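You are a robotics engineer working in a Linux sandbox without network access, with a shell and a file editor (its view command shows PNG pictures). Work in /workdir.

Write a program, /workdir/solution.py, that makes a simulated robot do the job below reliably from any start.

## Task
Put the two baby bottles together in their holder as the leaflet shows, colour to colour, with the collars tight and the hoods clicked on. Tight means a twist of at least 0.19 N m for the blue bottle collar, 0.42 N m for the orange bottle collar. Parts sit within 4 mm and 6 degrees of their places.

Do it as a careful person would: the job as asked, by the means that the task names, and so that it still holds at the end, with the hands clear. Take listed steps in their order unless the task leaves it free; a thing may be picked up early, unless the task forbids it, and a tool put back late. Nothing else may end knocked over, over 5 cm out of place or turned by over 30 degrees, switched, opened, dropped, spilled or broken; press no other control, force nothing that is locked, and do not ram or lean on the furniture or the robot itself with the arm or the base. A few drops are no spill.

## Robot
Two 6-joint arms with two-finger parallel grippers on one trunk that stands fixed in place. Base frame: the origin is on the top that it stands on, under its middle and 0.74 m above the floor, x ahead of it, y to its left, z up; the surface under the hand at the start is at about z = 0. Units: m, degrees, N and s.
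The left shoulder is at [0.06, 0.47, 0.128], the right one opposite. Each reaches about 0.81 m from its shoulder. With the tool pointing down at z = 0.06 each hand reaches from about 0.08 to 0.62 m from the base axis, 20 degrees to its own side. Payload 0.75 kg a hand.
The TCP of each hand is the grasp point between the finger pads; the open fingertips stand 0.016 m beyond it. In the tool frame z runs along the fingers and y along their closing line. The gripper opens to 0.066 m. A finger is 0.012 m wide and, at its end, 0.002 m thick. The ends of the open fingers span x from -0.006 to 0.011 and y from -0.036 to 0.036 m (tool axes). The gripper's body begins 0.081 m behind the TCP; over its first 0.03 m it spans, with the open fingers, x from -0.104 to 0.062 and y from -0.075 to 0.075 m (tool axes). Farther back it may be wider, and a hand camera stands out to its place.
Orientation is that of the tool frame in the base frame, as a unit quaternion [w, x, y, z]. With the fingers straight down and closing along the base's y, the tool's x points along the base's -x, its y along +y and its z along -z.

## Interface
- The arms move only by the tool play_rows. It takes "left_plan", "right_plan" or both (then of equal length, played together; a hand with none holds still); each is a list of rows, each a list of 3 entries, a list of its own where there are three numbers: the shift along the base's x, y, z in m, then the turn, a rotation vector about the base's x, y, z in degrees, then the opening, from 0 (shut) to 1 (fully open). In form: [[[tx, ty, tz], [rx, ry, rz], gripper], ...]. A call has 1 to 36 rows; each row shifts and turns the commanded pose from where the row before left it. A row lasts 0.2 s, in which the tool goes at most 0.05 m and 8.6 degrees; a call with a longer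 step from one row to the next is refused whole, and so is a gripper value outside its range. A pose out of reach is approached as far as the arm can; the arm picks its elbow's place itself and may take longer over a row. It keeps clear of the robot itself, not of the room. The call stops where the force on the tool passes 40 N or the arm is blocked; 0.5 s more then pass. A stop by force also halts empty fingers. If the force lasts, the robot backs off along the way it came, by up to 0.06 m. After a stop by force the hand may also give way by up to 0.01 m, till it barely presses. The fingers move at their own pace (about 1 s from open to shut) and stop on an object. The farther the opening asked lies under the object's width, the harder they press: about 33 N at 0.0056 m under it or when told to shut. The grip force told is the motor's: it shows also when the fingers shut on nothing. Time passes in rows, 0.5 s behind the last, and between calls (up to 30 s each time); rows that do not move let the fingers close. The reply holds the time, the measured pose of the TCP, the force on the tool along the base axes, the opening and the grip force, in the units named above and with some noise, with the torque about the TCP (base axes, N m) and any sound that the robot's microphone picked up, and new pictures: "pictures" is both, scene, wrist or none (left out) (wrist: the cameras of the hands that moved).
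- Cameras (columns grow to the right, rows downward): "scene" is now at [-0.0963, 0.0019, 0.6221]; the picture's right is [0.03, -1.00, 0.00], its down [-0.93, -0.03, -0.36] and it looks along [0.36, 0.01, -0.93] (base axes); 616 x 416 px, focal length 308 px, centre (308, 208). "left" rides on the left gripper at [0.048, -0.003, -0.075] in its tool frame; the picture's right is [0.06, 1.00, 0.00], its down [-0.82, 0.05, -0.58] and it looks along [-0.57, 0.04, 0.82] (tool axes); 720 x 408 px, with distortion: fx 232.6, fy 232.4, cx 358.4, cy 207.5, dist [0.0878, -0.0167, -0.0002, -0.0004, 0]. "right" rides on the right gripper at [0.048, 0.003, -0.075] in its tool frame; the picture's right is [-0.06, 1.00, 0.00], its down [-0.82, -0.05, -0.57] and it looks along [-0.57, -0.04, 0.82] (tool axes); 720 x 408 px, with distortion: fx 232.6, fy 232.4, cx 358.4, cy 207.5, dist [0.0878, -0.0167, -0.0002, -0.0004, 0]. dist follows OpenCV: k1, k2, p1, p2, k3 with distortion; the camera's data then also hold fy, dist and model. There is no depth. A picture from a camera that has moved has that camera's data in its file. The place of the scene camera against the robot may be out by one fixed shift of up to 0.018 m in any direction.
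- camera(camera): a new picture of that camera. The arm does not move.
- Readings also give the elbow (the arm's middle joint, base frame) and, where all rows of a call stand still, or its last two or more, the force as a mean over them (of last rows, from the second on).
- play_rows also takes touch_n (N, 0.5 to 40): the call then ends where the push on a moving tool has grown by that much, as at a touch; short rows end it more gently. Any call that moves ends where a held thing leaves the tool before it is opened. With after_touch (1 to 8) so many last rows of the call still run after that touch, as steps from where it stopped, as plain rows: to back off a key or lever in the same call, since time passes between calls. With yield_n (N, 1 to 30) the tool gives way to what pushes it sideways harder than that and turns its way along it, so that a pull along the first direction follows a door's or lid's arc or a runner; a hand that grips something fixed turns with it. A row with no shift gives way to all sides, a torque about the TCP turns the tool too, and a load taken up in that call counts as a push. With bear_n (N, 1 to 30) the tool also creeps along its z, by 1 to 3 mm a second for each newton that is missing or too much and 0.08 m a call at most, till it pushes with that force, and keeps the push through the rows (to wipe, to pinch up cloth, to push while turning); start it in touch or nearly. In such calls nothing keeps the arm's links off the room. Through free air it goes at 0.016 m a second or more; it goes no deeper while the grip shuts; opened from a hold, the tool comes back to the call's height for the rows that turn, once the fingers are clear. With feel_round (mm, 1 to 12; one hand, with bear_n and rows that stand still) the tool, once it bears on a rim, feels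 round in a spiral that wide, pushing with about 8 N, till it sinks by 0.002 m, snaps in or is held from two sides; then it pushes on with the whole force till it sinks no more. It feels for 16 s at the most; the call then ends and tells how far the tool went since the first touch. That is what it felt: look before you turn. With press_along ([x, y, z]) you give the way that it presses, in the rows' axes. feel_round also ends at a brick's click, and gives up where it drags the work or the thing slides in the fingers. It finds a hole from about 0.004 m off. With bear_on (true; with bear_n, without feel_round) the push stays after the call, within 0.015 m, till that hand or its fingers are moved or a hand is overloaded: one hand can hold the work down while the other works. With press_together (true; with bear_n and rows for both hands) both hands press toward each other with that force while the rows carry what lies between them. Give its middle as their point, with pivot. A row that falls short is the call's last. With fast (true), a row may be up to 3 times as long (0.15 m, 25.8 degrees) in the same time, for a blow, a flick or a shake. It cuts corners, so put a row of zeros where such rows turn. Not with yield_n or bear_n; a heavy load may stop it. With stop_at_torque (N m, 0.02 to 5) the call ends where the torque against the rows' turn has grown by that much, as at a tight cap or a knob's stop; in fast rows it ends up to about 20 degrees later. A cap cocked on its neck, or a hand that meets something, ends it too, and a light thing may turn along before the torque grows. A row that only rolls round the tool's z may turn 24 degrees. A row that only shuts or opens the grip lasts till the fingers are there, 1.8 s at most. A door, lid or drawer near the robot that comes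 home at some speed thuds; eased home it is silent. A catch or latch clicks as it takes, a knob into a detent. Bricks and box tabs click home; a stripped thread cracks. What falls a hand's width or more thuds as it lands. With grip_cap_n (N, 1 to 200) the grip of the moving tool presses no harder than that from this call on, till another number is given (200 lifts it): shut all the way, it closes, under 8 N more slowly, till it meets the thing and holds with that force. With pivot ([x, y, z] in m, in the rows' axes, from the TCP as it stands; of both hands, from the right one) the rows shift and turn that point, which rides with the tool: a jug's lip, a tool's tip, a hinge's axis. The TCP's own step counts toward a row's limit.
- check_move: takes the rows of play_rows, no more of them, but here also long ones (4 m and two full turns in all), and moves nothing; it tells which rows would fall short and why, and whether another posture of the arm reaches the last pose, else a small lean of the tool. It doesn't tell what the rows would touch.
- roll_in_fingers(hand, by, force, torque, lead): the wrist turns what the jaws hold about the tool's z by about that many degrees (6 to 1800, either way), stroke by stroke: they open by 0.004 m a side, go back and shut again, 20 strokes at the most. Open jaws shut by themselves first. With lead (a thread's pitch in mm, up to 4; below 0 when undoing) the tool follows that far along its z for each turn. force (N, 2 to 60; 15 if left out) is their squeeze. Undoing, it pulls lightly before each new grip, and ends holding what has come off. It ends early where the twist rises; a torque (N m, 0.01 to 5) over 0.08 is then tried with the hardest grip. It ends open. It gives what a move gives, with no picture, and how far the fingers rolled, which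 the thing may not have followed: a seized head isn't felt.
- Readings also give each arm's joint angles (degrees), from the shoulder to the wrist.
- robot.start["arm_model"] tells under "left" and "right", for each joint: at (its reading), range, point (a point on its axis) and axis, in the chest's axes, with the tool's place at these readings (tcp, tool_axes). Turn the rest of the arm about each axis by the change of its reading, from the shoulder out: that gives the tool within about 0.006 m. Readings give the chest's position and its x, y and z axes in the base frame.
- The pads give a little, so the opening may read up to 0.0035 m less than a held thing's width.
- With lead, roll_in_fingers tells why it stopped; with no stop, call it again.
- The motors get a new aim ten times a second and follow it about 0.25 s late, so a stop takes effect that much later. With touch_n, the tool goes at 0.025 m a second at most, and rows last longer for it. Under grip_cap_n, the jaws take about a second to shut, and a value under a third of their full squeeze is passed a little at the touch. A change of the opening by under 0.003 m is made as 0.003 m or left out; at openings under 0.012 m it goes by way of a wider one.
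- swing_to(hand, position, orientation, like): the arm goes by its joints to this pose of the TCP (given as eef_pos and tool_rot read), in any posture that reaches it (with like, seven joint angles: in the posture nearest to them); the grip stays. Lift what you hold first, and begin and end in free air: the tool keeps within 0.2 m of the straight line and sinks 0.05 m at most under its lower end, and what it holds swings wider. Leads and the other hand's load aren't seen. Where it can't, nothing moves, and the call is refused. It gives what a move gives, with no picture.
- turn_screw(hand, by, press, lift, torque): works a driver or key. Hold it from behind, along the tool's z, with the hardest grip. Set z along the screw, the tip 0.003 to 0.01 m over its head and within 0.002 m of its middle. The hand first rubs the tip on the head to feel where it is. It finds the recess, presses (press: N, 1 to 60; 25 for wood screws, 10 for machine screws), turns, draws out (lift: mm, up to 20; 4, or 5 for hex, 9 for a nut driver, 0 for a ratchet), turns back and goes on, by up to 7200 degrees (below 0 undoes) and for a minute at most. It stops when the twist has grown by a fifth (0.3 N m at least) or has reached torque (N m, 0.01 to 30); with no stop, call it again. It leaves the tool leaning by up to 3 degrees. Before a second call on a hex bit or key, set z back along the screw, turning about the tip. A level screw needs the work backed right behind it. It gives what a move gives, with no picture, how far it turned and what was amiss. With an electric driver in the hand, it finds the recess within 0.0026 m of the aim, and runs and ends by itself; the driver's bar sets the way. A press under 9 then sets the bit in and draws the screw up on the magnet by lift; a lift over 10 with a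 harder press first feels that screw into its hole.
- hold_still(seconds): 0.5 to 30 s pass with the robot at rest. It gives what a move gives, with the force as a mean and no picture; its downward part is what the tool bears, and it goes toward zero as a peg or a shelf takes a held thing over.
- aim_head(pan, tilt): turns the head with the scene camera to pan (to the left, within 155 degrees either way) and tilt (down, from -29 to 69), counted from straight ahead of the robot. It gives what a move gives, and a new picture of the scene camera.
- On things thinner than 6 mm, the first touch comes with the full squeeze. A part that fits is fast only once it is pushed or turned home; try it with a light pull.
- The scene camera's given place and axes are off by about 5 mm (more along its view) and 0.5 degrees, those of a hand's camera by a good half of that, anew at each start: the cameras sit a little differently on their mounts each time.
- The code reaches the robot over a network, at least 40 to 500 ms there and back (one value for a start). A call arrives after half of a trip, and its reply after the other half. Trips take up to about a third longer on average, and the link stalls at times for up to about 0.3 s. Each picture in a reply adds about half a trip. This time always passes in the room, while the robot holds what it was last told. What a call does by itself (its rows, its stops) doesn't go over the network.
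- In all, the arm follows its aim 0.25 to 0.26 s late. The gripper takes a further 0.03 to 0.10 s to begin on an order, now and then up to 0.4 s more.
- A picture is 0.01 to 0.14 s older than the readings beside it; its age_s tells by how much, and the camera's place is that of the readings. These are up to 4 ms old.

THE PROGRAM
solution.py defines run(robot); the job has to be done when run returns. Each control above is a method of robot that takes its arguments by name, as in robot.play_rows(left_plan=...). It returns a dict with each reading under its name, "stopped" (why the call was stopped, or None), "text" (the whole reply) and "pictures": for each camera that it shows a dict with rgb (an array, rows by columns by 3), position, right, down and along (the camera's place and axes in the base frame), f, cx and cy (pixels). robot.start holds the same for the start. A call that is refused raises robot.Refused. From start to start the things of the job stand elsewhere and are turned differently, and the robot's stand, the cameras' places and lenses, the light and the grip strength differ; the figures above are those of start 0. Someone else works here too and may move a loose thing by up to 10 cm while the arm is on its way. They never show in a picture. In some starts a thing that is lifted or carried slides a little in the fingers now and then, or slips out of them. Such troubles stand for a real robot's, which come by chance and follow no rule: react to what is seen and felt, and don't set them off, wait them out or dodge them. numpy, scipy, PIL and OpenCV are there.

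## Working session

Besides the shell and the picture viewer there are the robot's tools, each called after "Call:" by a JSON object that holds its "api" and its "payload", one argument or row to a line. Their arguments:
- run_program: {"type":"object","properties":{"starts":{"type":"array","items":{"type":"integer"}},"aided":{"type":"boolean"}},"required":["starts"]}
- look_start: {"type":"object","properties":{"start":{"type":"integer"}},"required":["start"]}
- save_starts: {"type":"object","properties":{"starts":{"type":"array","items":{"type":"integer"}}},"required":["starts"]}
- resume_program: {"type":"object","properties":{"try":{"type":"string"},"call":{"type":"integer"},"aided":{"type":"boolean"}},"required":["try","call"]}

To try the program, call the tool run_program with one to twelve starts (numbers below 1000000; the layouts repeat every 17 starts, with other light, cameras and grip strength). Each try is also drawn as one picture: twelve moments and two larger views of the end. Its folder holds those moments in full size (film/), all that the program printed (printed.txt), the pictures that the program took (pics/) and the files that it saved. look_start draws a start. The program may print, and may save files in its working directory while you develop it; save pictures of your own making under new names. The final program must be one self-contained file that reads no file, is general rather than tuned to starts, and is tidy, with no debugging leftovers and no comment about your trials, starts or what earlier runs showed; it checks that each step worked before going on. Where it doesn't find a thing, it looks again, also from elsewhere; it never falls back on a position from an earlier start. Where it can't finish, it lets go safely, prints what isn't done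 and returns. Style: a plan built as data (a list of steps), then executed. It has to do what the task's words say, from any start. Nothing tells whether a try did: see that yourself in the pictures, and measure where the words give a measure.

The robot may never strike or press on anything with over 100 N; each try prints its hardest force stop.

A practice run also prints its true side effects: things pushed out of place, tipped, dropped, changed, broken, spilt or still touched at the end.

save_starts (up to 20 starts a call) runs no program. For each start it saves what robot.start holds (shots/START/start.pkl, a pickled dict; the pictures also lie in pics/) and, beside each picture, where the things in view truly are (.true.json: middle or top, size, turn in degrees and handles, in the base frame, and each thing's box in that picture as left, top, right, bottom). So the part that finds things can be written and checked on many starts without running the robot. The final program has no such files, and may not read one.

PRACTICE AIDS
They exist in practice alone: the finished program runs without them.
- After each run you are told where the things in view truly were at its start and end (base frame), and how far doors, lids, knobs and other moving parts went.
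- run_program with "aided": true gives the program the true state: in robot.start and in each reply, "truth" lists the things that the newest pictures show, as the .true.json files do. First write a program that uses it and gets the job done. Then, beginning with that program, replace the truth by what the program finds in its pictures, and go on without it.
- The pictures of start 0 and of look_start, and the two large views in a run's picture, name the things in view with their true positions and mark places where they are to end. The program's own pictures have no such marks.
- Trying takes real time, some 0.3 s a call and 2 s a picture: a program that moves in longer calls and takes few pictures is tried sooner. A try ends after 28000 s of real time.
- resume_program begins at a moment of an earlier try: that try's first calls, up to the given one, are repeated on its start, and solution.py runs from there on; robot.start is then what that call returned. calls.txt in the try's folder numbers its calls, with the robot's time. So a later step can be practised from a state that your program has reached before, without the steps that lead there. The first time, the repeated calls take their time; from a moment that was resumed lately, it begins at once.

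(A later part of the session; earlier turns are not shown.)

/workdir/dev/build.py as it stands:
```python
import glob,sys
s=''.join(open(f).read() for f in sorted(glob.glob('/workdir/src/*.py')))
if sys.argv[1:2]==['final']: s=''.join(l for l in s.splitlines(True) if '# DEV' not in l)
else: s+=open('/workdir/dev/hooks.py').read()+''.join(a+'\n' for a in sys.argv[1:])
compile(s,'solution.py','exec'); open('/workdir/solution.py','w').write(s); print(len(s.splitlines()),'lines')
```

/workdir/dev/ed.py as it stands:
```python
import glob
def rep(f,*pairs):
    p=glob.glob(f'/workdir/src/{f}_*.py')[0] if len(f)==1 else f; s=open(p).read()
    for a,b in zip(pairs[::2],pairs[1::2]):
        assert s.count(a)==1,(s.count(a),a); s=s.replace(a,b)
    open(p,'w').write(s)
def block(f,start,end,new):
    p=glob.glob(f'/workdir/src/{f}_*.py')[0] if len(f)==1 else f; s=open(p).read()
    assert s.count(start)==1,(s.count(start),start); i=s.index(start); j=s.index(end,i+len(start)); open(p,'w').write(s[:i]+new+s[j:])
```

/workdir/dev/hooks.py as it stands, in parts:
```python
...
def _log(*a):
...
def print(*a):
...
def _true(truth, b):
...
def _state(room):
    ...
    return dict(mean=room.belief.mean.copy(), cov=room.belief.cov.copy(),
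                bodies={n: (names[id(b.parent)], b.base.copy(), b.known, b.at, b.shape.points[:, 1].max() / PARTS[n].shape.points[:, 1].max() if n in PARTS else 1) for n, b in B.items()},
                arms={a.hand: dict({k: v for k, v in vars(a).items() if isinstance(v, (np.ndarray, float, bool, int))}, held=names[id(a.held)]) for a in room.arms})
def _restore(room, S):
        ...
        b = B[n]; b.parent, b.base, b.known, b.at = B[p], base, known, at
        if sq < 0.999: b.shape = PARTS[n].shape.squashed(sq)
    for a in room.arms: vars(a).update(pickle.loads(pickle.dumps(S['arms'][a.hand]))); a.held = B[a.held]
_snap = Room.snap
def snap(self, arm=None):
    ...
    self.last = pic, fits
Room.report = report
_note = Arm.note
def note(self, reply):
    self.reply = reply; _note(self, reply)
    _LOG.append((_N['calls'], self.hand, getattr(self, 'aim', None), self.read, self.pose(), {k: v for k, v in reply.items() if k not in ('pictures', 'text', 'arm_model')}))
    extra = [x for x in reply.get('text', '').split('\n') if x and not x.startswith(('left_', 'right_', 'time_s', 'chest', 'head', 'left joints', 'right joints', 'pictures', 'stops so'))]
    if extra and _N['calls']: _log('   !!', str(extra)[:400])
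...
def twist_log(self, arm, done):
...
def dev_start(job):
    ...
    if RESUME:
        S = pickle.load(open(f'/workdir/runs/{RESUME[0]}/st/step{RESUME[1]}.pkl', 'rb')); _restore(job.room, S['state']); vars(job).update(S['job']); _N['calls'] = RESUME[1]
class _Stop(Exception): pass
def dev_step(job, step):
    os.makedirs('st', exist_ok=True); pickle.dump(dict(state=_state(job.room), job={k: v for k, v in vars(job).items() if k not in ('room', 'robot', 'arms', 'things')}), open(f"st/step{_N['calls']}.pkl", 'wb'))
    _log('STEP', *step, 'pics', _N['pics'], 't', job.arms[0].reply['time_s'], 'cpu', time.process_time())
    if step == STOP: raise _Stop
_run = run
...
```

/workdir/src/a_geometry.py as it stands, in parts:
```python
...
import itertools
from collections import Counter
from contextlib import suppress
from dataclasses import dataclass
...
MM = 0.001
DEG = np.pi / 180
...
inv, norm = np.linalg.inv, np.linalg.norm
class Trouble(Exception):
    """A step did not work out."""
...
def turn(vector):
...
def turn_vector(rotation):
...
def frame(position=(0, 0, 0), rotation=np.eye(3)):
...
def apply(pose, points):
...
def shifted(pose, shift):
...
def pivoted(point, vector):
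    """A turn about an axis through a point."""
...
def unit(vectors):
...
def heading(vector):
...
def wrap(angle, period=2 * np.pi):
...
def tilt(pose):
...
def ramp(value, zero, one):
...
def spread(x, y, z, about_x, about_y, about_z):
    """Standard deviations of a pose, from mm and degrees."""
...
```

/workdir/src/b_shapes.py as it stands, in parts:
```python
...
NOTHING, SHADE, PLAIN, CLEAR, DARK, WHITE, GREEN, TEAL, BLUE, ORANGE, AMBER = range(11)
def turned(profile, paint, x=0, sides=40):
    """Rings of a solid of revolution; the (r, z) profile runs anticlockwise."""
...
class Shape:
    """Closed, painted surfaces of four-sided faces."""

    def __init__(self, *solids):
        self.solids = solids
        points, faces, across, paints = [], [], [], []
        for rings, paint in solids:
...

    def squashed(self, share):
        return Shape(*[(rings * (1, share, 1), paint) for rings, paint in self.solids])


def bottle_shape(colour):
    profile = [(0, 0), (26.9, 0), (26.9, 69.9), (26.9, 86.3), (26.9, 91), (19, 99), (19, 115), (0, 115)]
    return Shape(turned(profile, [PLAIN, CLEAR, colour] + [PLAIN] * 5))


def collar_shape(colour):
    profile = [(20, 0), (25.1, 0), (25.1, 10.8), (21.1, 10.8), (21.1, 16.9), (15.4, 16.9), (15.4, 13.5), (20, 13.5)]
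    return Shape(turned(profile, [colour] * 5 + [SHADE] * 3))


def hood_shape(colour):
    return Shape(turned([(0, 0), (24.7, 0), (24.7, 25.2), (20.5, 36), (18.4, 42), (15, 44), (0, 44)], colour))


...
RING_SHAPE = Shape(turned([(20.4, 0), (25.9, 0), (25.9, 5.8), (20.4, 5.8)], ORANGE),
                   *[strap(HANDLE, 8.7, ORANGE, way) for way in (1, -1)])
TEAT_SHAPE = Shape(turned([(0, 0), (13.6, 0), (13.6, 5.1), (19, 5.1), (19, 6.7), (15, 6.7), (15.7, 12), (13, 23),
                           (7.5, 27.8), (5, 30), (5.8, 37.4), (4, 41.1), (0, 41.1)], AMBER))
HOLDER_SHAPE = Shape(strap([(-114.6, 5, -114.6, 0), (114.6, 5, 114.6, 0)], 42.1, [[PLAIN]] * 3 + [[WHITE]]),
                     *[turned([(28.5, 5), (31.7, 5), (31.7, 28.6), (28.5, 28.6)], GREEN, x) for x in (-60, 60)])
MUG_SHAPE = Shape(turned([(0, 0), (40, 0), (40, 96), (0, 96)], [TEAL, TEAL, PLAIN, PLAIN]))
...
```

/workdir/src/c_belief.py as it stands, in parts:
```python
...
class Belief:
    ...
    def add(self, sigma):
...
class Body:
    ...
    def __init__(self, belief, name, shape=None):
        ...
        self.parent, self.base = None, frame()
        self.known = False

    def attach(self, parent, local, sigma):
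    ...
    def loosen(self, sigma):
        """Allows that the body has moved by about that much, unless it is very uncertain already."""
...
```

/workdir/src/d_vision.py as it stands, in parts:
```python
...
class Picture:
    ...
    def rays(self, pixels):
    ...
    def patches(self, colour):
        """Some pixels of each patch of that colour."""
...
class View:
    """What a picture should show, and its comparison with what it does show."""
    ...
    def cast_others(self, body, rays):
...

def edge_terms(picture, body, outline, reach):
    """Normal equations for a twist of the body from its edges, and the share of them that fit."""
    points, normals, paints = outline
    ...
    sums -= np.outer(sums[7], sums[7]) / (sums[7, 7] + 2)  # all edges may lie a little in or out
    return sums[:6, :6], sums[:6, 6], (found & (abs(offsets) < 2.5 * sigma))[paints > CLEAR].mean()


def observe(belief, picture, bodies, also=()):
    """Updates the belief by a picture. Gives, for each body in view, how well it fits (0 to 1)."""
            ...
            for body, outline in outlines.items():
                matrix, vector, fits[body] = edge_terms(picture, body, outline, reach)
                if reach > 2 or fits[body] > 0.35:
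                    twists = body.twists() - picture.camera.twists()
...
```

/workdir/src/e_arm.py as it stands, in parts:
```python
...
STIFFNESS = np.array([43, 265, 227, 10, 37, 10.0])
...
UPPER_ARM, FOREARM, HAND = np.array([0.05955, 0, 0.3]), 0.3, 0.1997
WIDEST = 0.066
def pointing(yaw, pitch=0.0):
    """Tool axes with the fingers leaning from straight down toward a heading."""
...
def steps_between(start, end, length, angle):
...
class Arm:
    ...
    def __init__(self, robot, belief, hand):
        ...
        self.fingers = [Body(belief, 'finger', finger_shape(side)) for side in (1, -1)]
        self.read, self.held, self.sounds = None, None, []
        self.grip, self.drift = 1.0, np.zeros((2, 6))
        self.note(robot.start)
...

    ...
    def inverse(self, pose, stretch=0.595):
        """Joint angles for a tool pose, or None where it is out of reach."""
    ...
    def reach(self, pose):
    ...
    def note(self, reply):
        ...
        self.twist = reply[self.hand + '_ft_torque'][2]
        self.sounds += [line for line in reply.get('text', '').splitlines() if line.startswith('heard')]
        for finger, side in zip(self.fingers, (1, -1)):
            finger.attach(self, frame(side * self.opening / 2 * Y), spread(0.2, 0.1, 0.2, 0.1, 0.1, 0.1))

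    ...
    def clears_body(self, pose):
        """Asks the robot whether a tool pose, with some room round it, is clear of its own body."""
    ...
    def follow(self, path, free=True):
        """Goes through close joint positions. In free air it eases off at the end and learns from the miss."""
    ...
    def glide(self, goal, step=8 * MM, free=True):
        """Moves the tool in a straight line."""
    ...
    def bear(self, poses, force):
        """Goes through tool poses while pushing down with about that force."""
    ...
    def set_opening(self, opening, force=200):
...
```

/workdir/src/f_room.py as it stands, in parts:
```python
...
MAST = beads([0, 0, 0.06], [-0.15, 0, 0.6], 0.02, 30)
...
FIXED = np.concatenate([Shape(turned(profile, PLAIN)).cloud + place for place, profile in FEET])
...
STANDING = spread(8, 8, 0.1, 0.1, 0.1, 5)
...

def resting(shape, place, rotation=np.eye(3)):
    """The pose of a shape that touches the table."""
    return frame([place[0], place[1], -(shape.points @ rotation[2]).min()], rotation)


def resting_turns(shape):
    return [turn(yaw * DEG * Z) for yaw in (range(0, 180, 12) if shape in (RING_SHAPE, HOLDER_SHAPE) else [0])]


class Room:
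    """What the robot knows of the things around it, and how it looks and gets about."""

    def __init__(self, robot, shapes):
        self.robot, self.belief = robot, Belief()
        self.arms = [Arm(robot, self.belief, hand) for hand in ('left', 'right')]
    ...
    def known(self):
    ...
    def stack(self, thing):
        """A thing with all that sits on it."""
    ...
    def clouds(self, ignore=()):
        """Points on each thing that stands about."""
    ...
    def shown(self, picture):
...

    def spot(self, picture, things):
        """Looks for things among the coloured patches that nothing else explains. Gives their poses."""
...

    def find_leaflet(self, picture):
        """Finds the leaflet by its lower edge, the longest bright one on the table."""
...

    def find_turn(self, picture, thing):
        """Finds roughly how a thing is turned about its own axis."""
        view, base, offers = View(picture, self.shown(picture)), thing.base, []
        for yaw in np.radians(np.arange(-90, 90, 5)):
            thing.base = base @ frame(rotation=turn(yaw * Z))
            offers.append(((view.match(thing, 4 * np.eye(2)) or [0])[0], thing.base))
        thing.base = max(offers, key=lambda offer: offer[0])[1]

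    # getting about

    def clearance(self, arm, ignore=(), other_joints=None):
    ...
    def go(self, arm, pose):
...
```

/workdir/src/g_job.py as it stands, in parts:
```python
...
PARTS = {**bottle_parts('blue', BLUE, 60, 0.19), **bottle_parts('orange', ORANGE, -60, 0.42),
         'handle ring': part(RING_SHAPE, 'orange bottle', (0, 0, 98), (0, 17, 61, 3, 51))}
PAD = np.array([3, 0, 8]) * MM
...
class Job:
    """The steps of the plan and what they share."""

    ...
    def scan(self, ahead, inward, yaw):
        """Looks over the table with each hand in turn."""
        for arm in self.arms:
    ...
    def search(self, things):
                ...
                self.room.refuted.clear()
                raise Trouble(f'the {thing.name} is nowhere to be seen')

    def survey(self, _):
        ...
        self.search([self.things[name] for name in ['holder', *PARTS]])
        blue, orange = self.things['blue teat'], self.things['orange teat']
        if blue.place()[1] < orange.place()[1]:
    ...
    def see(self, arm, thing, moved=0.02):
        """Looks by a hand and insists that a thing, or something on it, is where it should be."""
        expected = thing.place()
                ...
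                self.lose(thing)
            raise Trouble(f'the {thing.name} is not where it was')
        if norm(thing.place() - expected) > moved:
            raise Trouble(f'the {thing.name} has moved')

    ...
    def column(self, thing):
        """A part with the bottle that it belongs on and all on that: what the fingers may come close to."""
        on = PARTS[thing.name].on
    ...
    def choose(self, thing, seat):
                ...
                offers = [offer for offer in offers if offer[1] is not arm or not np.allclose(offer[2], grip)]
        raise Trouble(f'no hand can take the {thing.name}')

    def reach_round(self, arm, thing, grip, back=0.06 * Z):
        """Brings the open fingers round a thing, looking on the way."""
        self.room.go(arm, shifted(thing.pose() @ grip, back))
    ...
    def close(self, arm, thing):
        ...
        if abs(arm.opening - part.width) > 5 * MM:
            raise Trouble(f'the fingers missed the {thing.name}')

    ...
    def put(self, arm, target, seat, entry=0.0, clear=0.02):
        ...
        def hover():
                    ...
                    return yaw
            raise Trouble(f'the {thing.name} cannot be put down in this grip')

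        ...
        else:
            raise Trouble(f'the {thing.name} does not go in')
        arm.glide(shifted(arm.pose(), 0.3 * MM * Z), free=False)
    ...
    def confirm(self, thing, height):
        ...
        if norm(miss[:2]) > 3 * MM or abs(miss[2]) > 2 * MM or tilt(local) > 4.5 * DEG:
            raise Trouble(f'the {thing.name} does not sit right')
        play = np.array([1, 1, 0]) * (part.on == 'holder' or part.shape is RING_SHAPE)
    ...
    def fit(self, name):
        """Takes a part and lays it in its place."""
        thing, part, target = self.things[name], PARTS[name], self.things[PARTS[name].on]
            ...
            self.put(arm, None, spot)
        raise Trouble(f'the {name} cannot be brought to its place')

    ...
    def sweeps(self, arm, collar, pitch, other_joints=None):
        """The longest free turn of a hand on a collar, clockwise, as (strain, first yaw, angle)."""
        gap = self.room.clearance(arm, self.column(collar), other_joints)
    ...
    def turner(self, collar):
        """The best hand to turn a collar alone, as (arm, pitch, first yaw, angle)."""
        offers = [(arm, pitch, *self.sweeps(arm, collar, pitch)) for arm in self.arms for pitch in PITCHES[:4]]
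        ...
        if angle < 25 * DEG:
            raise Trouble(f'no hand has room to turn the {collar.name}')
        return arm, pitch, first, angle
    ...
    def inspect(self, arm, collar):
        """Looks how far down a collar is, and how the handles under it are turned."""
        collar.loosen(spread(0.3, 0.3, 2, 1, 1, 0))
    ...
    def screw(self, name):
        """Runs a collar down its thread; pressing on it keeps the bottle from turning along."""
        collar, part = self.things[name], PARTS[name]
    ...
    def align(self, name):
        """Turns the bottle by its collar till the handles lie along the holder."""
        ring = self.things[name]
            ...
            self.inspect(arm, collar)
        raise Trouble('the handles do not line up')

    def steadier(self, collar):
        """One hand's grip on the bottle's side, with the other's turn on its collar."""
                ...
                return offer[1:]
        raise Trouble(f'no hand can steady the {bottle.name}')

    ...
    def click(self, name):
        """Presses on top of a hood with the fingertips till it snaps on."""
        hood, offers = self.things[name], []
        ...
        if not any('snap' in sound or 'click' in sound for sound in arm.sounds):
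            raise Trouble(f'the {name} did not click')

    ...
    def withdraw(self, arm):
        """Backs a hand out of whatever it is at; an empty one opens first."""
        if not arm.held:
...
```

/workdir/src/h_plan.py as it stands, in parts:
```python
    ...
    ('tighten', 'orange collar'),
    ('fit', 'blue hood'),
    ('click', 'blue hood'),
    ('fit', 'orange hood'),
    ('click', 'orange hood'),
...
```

```bash
cd /workdir && export OMP_NUM_THREADS=1 OPENBLAS_NUM_THREADS=1 && SC=2.6 CROP=250,70,470,330 COLS=3 python3 dev/v.py 024_start3 535 538r 538p 457 461r 461p
```

```text
look right n=8 ohood 0.99 [1.0, -0.2, 0.2] t1.2/1; ocoll 1.00 [1.6, 1.0, 0.5] t0.8/0; hring 1.00 [1.2, 0.4, -0.4] t0.3/0 yaw0.2; bhood 0.79 [1.6, 0.6, 0.2] t0.4/0 
look left n=5 bhood 0.86 [1.4, 1.1, 0.6] t0.5/1; bcoll 0.93 [1.8, -0.5, 0.1] t0.9/0 
```

View /workdir/tmp/m.png

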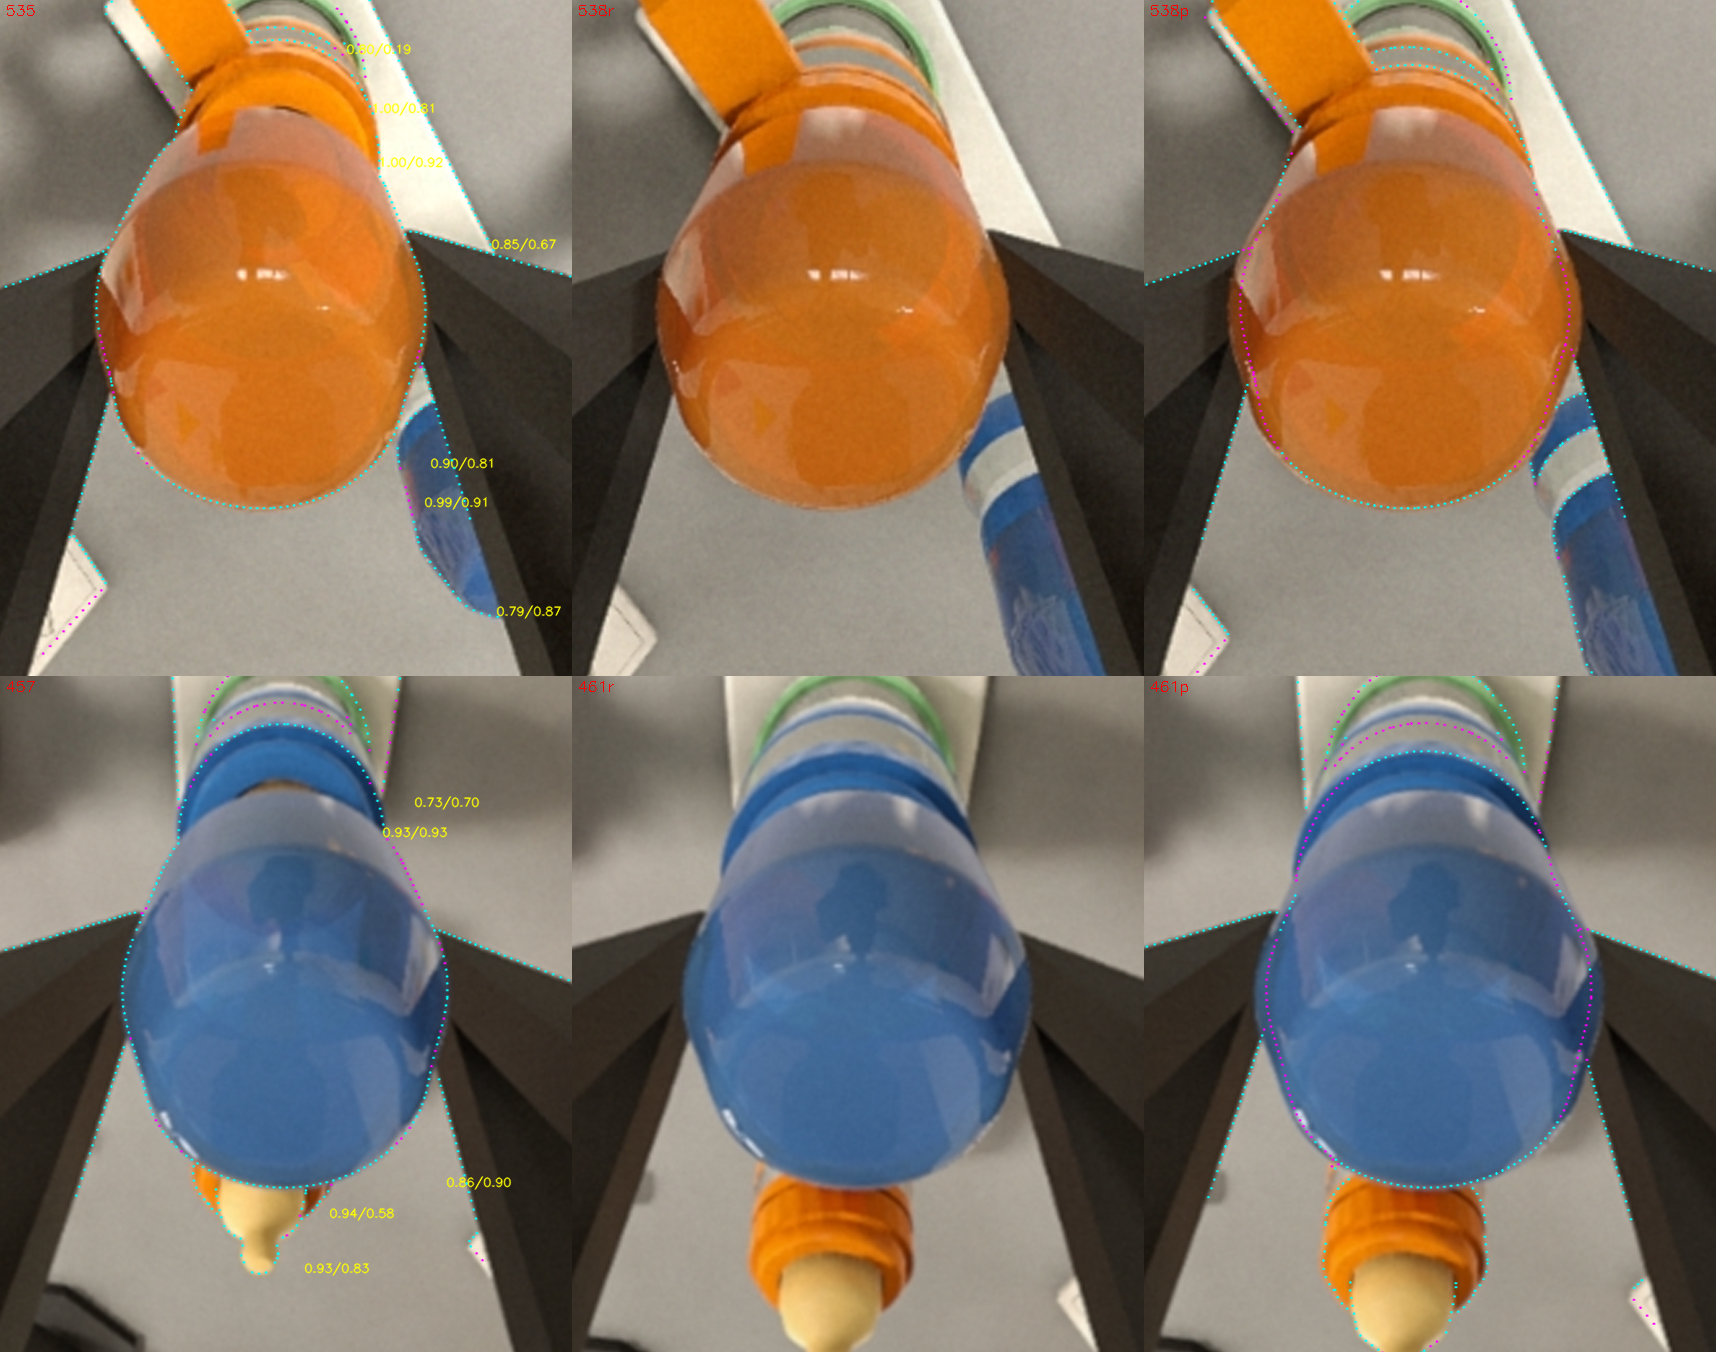

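```bash
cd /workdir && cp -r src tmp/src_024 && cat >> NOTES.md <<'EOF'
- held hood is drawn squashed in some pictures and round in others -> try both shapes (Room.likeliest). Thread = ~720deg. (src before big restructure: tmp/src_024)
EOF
rm src/g_job.py src/h_plan.py
cat > src/g_parts.py <<'EOF'
# ---------------------------------------------------------------- parts and grips

PAD = np.array([3, 0, 8]) * MM
FINGERTIP = np.array([3.5, 0, 16]) * MM
IN_VIEW = np.array([-40, 0, 90]) * MM
YAWS = np.radians(np.arange(-180, 180, 15))
PITCHES = np.radians([0, 10, 20, 30, -10, -20])
THREAD = 4 * MM / (2 * np.pi)


def grip_pose(place, yaw, pitch, point=PAD):
    """The tool's pose with one of its points at a place."""
    return frame(place, pointing(yaw, pitch)) @ frame(-point)


@dataclass
class Part:
    """How a part is held and where it goes."""
    shape: Shape
    on: str             # the thing that it sits on
    seat: np.ndarray    # its final place on that
    rest: float         # how high over its seat it lies when only laid on
    entry: float        # how high over its seat it begins to go on
    clear: float        # how high over its seat it is free to move sideways
    grip: float         # the height on it where the fingers take it from above
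    waist: float        # the height on it where they take it from the side
    width: float        # the opening of the fingers on it
    tipping: float      # a tilt from which it falls back upright
    squeeze: float
    twist: float        # the twist that makes it tight, in N m

    def grips(self, fallen):
        """Tool poses in the part's frame, in sets that are alike by the part's symmetry."""
        ring = self.shape is RING_SHAPE
        for pitch in np.radians([*range(40, 170, 8), *range(-40, -170, -8)]) if fallen else PITCHES:
            height = self.waist + (self.grip - self.waist) * np.cos(pitch) + PAD[0] * abs(np.sin(pitch))
            if not (ring and fallen):
                yield [grip_pose(height * Z, yaw, pitch) for yaw in ((0, np.pi) if ring else YAWS)]
            elif abs(pitch) > 60 * DEG:
                yield [grip_pose(HANDLE_GRIP * [side, 1, 1], yaw * DEG, pitch) for side in (1, -1) for yaw in (90, -90)]


def make_part(shape, on, seat, sizes, tipping, squeeze=200, twist=0.0):
    return Part(shape, on, np.array(seat) * MM, *np.array(sizes) * MM, tipping * DEG, squeeze, twist)


def bottle_parts(name, colour, socket, twist):
    bottle = f'{name} bottle'
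    return {
        bottle: make_part(bottle_shape(colour), 'holder', (socket, 0, 6), (0, 24, 24, 84, 70, 53), 0),
        f'{name} teat': make_part(TEAT_SHAPE, bottle, (0, 0, 110), (0, 5, 5, 18, 15, 26), 20, squeeze=6),
        f'{name} collar': make_part(collar_shape(colour), bottle, (0, 0, 104), (8, 15.5, 47.5, 11.5, 5, 49), 56,
                                    twist=twist),
        f'{name} hood': make_part(hood_shape(colour), bottle, (0, 0, 115), (1.3, 7, 37, 14, 14, 47), 28, squeeze=12),
    }


PARTS = {**bottle_parts('blue', BLUE, 60, 0.19), **bottle_parts('orange', ORANGE, -60, 0.42),
         'handle ring': make_part(RING_SHAPE, 'orange bottle', (0, 0, 98), (0, 17, 61, 3, 3, 51), 0)}
HANDLE_GRIP, HANDLE_WIDTH = np.array([53.5, 0, -22]) * MM, 6 * MM


@dataclass
class Goal:
    """Where a part is to be put: on a target, or else on the table, there perhaps tipped."""
    target: Body
    place: np.ndarray
    tip: float = 0.0
    entry: float = 0.0
    clear: float = 0.02

    def base(self):
        return self.target.pose() if self.target else frame()

    def layings(self, shape, closing):
        """The poses that the part may have there, given the fingers' closing line in the part's frame."""
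        if self.target:
            return [frame(self.place, turn(yaw * Z)) for yaw in ((0, np.pi) if shape is RING_SHAPE else YAWS)]
        tipped = [resting(shape, (0, 0), turn(tip * closing)) for tip in {self.tip, -self.tip}]
        return [frame([*self.place, 0], turn(yaw * Z)) @ pose for yaw in YAWS for pose in tipped]


def way_back(pose):
    """The shift that takes a hand away from a grip."""
    return 0.06 * unit(Z - pose[:3, 2])


def strain(arm, gap, pose, back, farthest=0.583):
    """How awkward a tool pose is together with one some way back; infinite where either is impossible."""
    lean, askew = np.pi - tilt(pose), abs(pose[2, 1])
    if lean > 82 * DEG or askew > 0.2:
        return np.inf
    total = 1.5 * lean ** 2 + 30 * askew ** 2
    for tool in (pose, shifted(pose, back)):
        joints = arm.inverse(tool, farthest)
        room = -1 if joints is None or abs(joints[4]) < 16 * DEG or abs(joints[5]) > 163 * DEG else gap(joints)
        if room < 0:
            return np.inf
        stretch = norm(apply(tool, -HAND * Z) - arm.shoulder)
        total += ramp(stretch, 0.55, 0.583) + 4 * ramp(room, 0.02, 0) ** 2 + joints[3] ** 2 + 0.05 * joints[5] ** 2
    return total


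def cheapest_first(offers):
    """Sorts tuples that begin with a strain, and leaves out the impossible ones."""
    return sorted((offer for offer in offers if offer[0] < np.inf), key=lambda offer: offer[0])


EOF
cat > src/h_job.py <<'EOF'
# ---------------------------------------------------------------- the job

SLIDING = spread(2, 0.3, 2, 0.5, 3, 1)
WOBBLING = spread(1, 1, 0.5, 1, 1, 0)
ASKEW = spread(3, 3, 2, 5, 5, 5)
NUDGES = np.array([(0, 0), (0, 0), (1.5, 0), (-1.5, 0), (0, 1.5), (0, -1.5), (4, 0), (-4, 0)]) * MM
VANTAGES = [(0.14, 0.12, 55), (0.02, 0.2, 95), (0.16, 0.27, 130), (0.1, 0.3, 30), (0.2, 0.17, 175), (0.12, 0.42, 70),
            (0.2, 0.0, -20)]


class Job:
    """The steps of the plan and what they share."""

    def __init__(self, robot):
        shapes = {name: part.shape for name, part in PARTS.items()}
        self.room = Room(robot, {'holder': HOLDER_SHAPE, **shapes, 'mug': MUG_SHAPE})
        self.robot, self.arms, self.things = robot, self.room.arms, self.room.things
        self.done = set()

    # finding

    def overlook(self):
        """Takes the hands out of the way, looks at the whole table and clears up what is in doubt."""
        for arm in self.arms:
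            self.room.park(arm)
        for thing, fit in self.room.look().items():
            thing.doubtful |= fit < 0.35 and thing.name != 'mug'
        self.clear_up()

    def clear_up(self):
        for thing in self.things.values():
            if thing.known and thing.doubtful:
                self.examine(thing)

    def scan(self, ahead, inward, yaw):
        """Looks over the table with each hand in turn."""
        for arm in self.arms:
            place = arm.shoulder + [ahead, -inward * arm.side, 0.1]
            self.room.go(arm, frame(place, pointing(-yaw * DEG * arm.side)))
            self.room.look(arm)
            if inward > 0.25:
                self.room.park(arm)

    def search(self, things):
        for vantage in VANTAGES:
            if all(thing.known for thing in things):
                break
            self.scan(*vantage)
            self.overlook()
        for thing in things:
            if not thing.known:
                self.room.refuted.clear()
                raise Trouble(f'the {thing.name} is nowhere to be seen')

    def survey(self, _):
        room = self.room
        room.find_leaflet(room.snap())
        self.overlook()
        for arm in self.arms:
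            room.look(arm, also=arm.fingers)
        for vantage in VANTAGES[:3]:
            self.scan(*vantage)
        room.find_leaflet(room.snap())
        self.search([self.things[name] for name in ['holder', *PARTS]])
        blue, orange = self.things['blue teat'], self.things['orange teat']
        if blue.place()[1] < orange.place()[1]:
            blue.name, orange.name = orange.name, blue.name
            self.things.update({teat.name: teat for teat in (blue, orange)})

    def see(self, arm, thing, moved=0.02):
        """Looks by a hand and insists that a thing, or something on it, is where it should be."""
        expected = thing.place()
        for least in (0.5, 0.4):
            fits = self.room.look(arm)
            if max(fits.get(part, 0) for part in self.room.stack(thing)) >= least:
                break
            thing.loosen(4 * WOBBLING if thing.parent else STANDING)
        else:
            thing.doubtful = True
            raise Trouble(f'the {thing.name} is not where it was')
        if norm(thing.place() - expected) > moved:
            raise Trouble(f'the {thing.name} has moved')

    def stance(self, place, point, ignore=()):
        """The hand and tool pose that most easily bring a point of the tool to a place."""
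        poses = [grip_pose(place, yaw, pitch, point) for yaw in YAWS for pitch in PITCHES[:4]]
        gaps = {arm: self.room.clearance(arm, ignore) for arm in self.arms}
        for _, arm, pose in cheapest_first((strain(arm, gap, pose, 0.015 * Z), arm, pose)
                                           for arm, gap in gaps.items() for pose in poses):
            if arm.clears_body(pose):
                self.room.park(self.room.other(arm))
                return arm, pose
        raise Trouble('no hand can get there')

    def examine(self, thing):
        """Looks closely at a thing that may lie otherwise than thought, and forgets it if it is not there."""
        room, middle = self.room, apply(thing.pose(), thing.shape.coloured.mean(0))
        try:
            arm, pose = self.stance(middle, IN_VIEW + 0.04 * Z * (len(room.stack(thing)) > 1))
            room.go(arm, pose)
        except Trouble:
            if not thing.parent:
                room.refuted.append((thing.shape, middle))
                self.lose(thing)
            raise
        picture = room.snap(arm)
        if thing.parent:
            self.things['holder'].loosen(0.3 * STANDING)
            if thing.shape is RING_SHAPE:
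                room.find_turn(picture, thing)
        elif thing.name in PARTS:
            room.find_lie(picture, thing)
        room.likeliest(picture, thing, thing, [(thing.shape, thing.base, play * ASKEW) for play in (0.1, 1, 3)], 0.08)
        fit = room.look(arm, picture=picture).get(thing, 1 if thing.parent else 0)
        room.log('examined', thing.name, fit, tilt(thing.pose()) / DEG)  # DEV
        room.park(arm)
        thing.doubtful = False
        if fit < (0.4 if thing.parent else 0.55):
            room.refuted += [(thing.shape, middle)] * (not thing.parent)
            self.lose(thing)
        elif thing.parent and not self.sits(thing, 1.5) and not self.fastened(thing):
            self.undo([thing])

    def lose(self, thing):
        """Forgets where a thing is, and all that was only laid on it."""
        lost = [part for part in self.room.stack(thing) if part is thing or not self.fastened(part)]
        for part in lost:
            part.parent, part.known, part.doubtful = None, False, True
        self.undo(lost)

    def undo(self, things):
        """Puts the steps that were done with these things back on the list."""
        undone = {step for step in self.done if self.things.get(step.name) in things}
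        self.done -= undone
        if undone:
            raise Trouble(f'the {things[0].name} has left its place')

    def fastened(self, thing):
        return any(step.name == thing.name and step.action in ('screw', 'click') for step in self.done)

    def sits(self, thing, slack=1.0, fastened=False):
        """Whether a part was seen upright in its place, either laid on or fastened."""
        part, local = PARTS[thing.name], thing.local()
        miss = (local[:3, 3] - part.seat) / slack
        return (thing.parent is self.things[part.on] and norm(miss[:2]) < 3 * MM and tilt(local) < 4.5 * DEG * slack
                and -2 * MM < miss[2] < 2 * MM + (0 if fastened else part.rest / slack))

    def confirm(self, thing, fastened=False):
        """Insists that a part sits in its place, and from then on takes that for known."""
        part, local, ring = PARTS[thing.name], thing.local(), thing.shape is RING_SHAPE
        self.room.log('confirm', thing.name, (local[:3, 3] - part.seat) / MM, tilt(local) / DEG)  # DEV
        if not self.sits(thing, fastened=fastened):
            thing.doubtful = True
            raise Trouble(f'the {thing.name} does not sit right')
        loose = ring or part.on == 'holder'
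        place = [*(local[:2, 3] if loose else part.seat[:2]), part.seat[2] + (0 if fastened else part.rest)]
        sigma = spread(0.5, 0.5, 0.3, 0.3, 0.3, ring) * (0.4 if fastened else 1)
        thing.attach(thing.parent, frame(place, turn(ring * heading(local[:, 0]) * Z)), sigma)

    # choosing a way

    def column(self, thing):
        """A part with the bottle that it belongs on and all on that: what the fingers may come close to."""
        on = PARTS[thing.name].on
        return self.room.stack(thing) + ([] if on == 'holder' else self.room.stack(self.things[on]))

    def routes(self, thing, start, goals):
        """The ways for one hand to carry a part from a pose to a goal, as (strain, arm, grip, goal)."""
        part, routes = PARTS[thing.name], []
        for arm in self.arms:
            gaps = [self.room.clearance(arm, ignore) for ignore in (self.room.stack(thing), self.column(thing))]
            for grips in part.grips(fallen=tilt(start) > 40 * DEG):
                takes = cheapest_first((strain(arm, gaps[bool(thing.parent)], start @ grip, way_back(start @ grip)), grip)
                                       for grip in grips)
                for goal in goals if takes else []:
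                    gap, base, best = gaps[bool(goal.target)], goal.base(), takes[0][1]
                    give = min(strain(arm, gap, base @ laying @ best, (goal.clear + 0.012) * Z)
                               for laying in goal.layings(part.shape, best[:3, 1]))
                    detour = 3 * goal.tip + 20 * goal.tip * (goal.tip > part.tipping)
                    routes += [(take + give + detour, arm, grip, goal) for take, grip in takes]
        return cheapest_first(routes)

    def free_spots(self, thing):
        """Places for a thing on the table between the arms, the roomiest first."""
        tree = cKDTree(np.concatenate([FIXED] + self.room.clouds([thing]))[:, :2])
        places = np.mgrid[0:0.37:0.02, -0.3:0.31:0.02].reshape(2, -1).T
        room, spots = tree.query(places)[0] - thing.shape.radius, []
        for i in np.argsort(0.08 * abs(places[:, 1]) - np.minimum(room, 0.05)):
            if room[i] > 0.008 and all(norm(places[i] - spot) > 0.07 for spot in spots):
                spots.append(places[i])
        return spots[:4]

    def offers(self, thing, seat):
        """Yields ways to bring a part to its seat, or else to the table for a better grip; the best first."""
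        part, start, spots = PARTS[thing.name], thing.pose(), self.free_spots(thing)
        if tilt(start) > 40 * DEG:
            tips = {0, part.tipping / 2, part.tipping, *[lie for lie in part.shape.lies if lie < tilt(start) + 0.3]}
            yield from self.routes(thing, start, [Goal(None, spot, tip) for spot in spots for tip in tips])
            return
        routes = self.routes(thing, start, [seat])
        yield from (route for route in routes if route[0] < 3)
        for spot in spots:
            for onward in self.routes(thing, resting(part.shape, spot, turn(90 * DEG * Z)), [seat])[:1]:
                routes += [(cost + onward[0] + 2, *rest) for cost, *rest in self.routes(thing, start, [Goal(None, spot)])]
        yield from cheapest_first(routes)

    def choose(self, thing, seat):
        """The hand and the grip to take a part with, and the goal to take it to."""
        blocked = set()
        for cost, arm, grip, goal in self.offers(thing, seat):
            if (arm, grip.tobytes()) not in blocked:
                self.room.log('offer', thing.name, cost, arm.hand, 'pitch', (np.pi - tilt(grip)) / DEG, 'goal', None if goal.target else goal.place, goal.tip / DEG)  # DEV
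                if arm.clears_body(thing.pose() @ grip):
                    return arm, grip, goal
                blocked.add((arm, grip.tobytes()))
        raise Trouble(f'no hand can take the {thing.name}')

    # taking and putting

    def reach_round(self, arm, thing, grip, back):
        """Brings the open fingers round a thing, looking on the way."""
        self.room.go(arm, shifted(thing.pose() @ grip, back))
        self.see(arm, thing)
        arm.settle(shifted(thing.pose() @ grip, 0.85 * back), 2 * MM, PAD)
        arm.glide(shifted(thing.pose() @ grip, 4 * MM * unit(back)))
        self.see(arm, thing, moved=6 * MM)
        arm.settle(thing.pose() @ grip, MM, PAD)

    def close(self, arm, thing, width=None):
        part = PARTS[thing.name]
        arm.set_opening(0, part.squeeze)
        arm.width = width or part.width
        self.room.log('closed', thing.name, arm.opening)  # DEV
        if abs(arm.opening - arm.width) > min(5 * MM, 0.7 * arm.width):
            thing.doubtful = True
            raise Trouble(f'the fingers missed the {thing.name}')

    def take(self, arm, thing, grip):
        self.reach_round(arm, thing, grip, way_back(thing.pose() @ grip))
        pad = grip @ frame(PAD)
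        self.close(arm, thing, HANDLE_WIDTH if abs(pad[0, 3]) > 0.03 else None)
        held = inv(arm.pose()) @ thing.pose() @ pad
        arm.grasp.attach(arm, frame(held[:3, 3] * [1, 0, 1], turn(turn_vector(held[:3, :3]) * Y)),
                         spread(1, 0.3, 0.7, 0.5, 0.7, 2))
        thing.attach(arm.grasp, inv(pad), np.zeros(6))
        arm.held = thing
        arm.glide(shifted(arm.pose(), 0.04 * Z))

    def check_hold(self, arm, target=None):
        """Looks how the part lies in the fingers, and where its target is. Tells whether it has slid."""
        thing, picture, before = arm.held, self.room.snap(arm), arm.grasp.local()
        part, shapes = PARTS[thing.name], [PARTS[thing.name].shape]
        if part.squeeze < 20:
            shapes.append(part.shape.squashed(thing.base[1, :3], (arm.opening + 0.5 * MM) / (part.width + 2.5 * MM)))
        guesses = [(shape, arm.grasp.base, play * SLIDING) for play in (0.15, 1, 4) for shape in shapes]
        self.room.likeliest(picture, thing, arm.grasp, guesses, 0.08)
        fits = self.room.look(arm, picture=picture)
        if fits.get(thing, 0) < 0.4:
            raise Trouble(f'the {thing.name} does not show in the fingers')
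        if target and max([fits[body] for body in self.room.stack(target) if body in fits], default=1) < 0.5:
            self.see(arm, target)
        return steps_between(before, arm.grasp.local(), 2 * MM, 3 * DEG) > 1

    def tool_for(self, arm, goal, laying, height, nudge=(0, 0)):
        """The tool's pose that has the held part so high over a laying, nudged along the tool's x and y."""
        tool = goal.base() @ laying @ inv(arm.held.pose()) @ arm.pose()
        return shifted(tool, [*tool[:2, :2] @ nudge, height])

    def hover(self, arm, goal):
        """Brings the held part over its goal, after a look at it from beside that. Gives its laying there."""
        thing, room = arm.held, self.room
        for aside in [0.04] * bool(goal.target) + [0] * 3:
            gap = room.clearance(arm, self.column(thing) if goal.target else room.stack(thing))
            layings = goal.layings(thing.shape, (inv(thing.pose()) @ arm.pose())[:3, 1])
            offers = cheapest_first((strain(arm, gap, self.tool_for(arm, goal, laying, MM), goal.clear * Z, 0.59), laying)
                                    for laying in layings)
            laying = next((laying for _, laying in offers if arm.clears_body(self.tool_for(arm, goal, laying, 0))), None)
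            if laying is None:
                raise Trouble(f'the {thing.name} cannot be put down in this grip')
            pose = self.tool_for(arm, goal, laying, goal.clear + 0.012, (aside, 0))
            if aside and strain(arm, room.clearance(arm), pose, MM * Z) == np.inf:
                continue
            room.go(arm, pose)
            if goal.target:
                goal.target.loosen(WOBBLING if goal.target.parent else 0.3 * STANDING)
            self.check_hold(arm, None if aside else goal.target)
            if norm((self.tool_for(arm, goal, laying, 0) - arm.pose())[:2, 3]) < 0.012:
                return laying
        raise Trouble(f'the {thing.name} does not come over its place')

    def lower(self, arm, goal, laying, nudge):
        """Lowers the held part from just over its goal till it meets something. Tells whether it is home."""
        for height in np.linspace(goal.entry, -2 * MM, int(goal.entry / (7 * MM)) + 2)[1:]:
            arm.glide(self.tool_for(arm, goal, laying, height, nudge), step=2 * MM, free=False)
            left = (arm.pose() - self.tool_for(arm, goal, laying, 0))[2, 3]
            self.room.log('lower', height / MM, 'left', left / MM, 'off', (arm.pose() - self.tool_for(arm, goal, laying, 0))[:2, 3] / MM)  # DEV
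            if left > height + 4.5 * MM:
                break
        return left < 2 * MM or not goal.target

    def put(self, arm, goal):
        """Lays the held part down at a goal and lets go."""
        thing, nudges, slid = arm.held, list(NUDGES), True

        def settle(height, within, nudge=(0, 0)):
            arm.settle(self.tool_for(arm, goal, laying, height, nudge), within, apply(inv(arm.pose()), thing.place()))

        for _ in NUDGES:
            if slid:
                laying = self.hover(arm, goal)
                if goal.clear > goal.entry:
                    settle(goal.clear + 5 * MM, 2 * MM)
            settle(goal.entry + 5 * MM, 2 * MM)
            slid = self.check_hold(arm, goal.target)
            if slid:
                arm.glide(shifted(arm.pose(), (goal.clear - goal.entry + 5 * MM) * Z))
                continue
            settle(goal.entry + 2.5 * MM, 0.6 * MM if goal.target else 3 * MM, nudges[0])
            if self.lower(arm, goal, laying, nudges.pop(0)):
                break
        else:
            raise Trouble(f'the {thing.name} does not go in')
        arm.glide(shifted(arm.pose(), 0.3 * MM * Z), free=False)
        self.let_go(arm)
        if goal.tip:
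            rights_itself = goal.tip <= PARTS[thing.name].tipping
            thing.attach(None, resting(thing.shape, goal.place) if rights_itself else laying, STANDING)
            thing.doubtful = True
        else:
            thing.attach(goal.target, laying, spread(1, 1, 2, 2, 2, 3) if goal.target else STANDING)
            self.see(arm, thing)
        self.withdraw(arm)

    def let_go(self, arm):
        if arm.held:
            arm.held.shape, arm.held = PARTS[arm.held.name].shape, None
        if arm.grip < 1 or arm.opening < WIDEST - 3 * MM:
            arm.set_opening(WIDEST)

    def fit(self, name):
        """Takes a part and lays it in its place."""
        thing, part = self.things[name], PARTS[name]
        seat = Goal(self.things[part.on], part.seat + part.rest * Z, 0, part.entry - part.rest, part.clear - part.rest)
        for _ in range(7):
            self.overlook()
            self.search([thing, seat.target])
            if self.sits(thing):
                return self.confirm(thing)
            arm, grip, goal = self.choose(thing, seat)
            self.take(arm, thing, grip)
            self.put(arm, goal)
            if goal is seat:
                return self.confirm(thing)
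        raise Trouble(f'the {name} cannot be brought to its place')

    # turning

    def sweep(self, arm, collar, pitch, other_joints=None):
        """The longest free turn of a hand on a collar, clockwise, as (strain, first yaw, angle)."""
        gap = self.room.clearance(arm, self.column(collar), other_joints)
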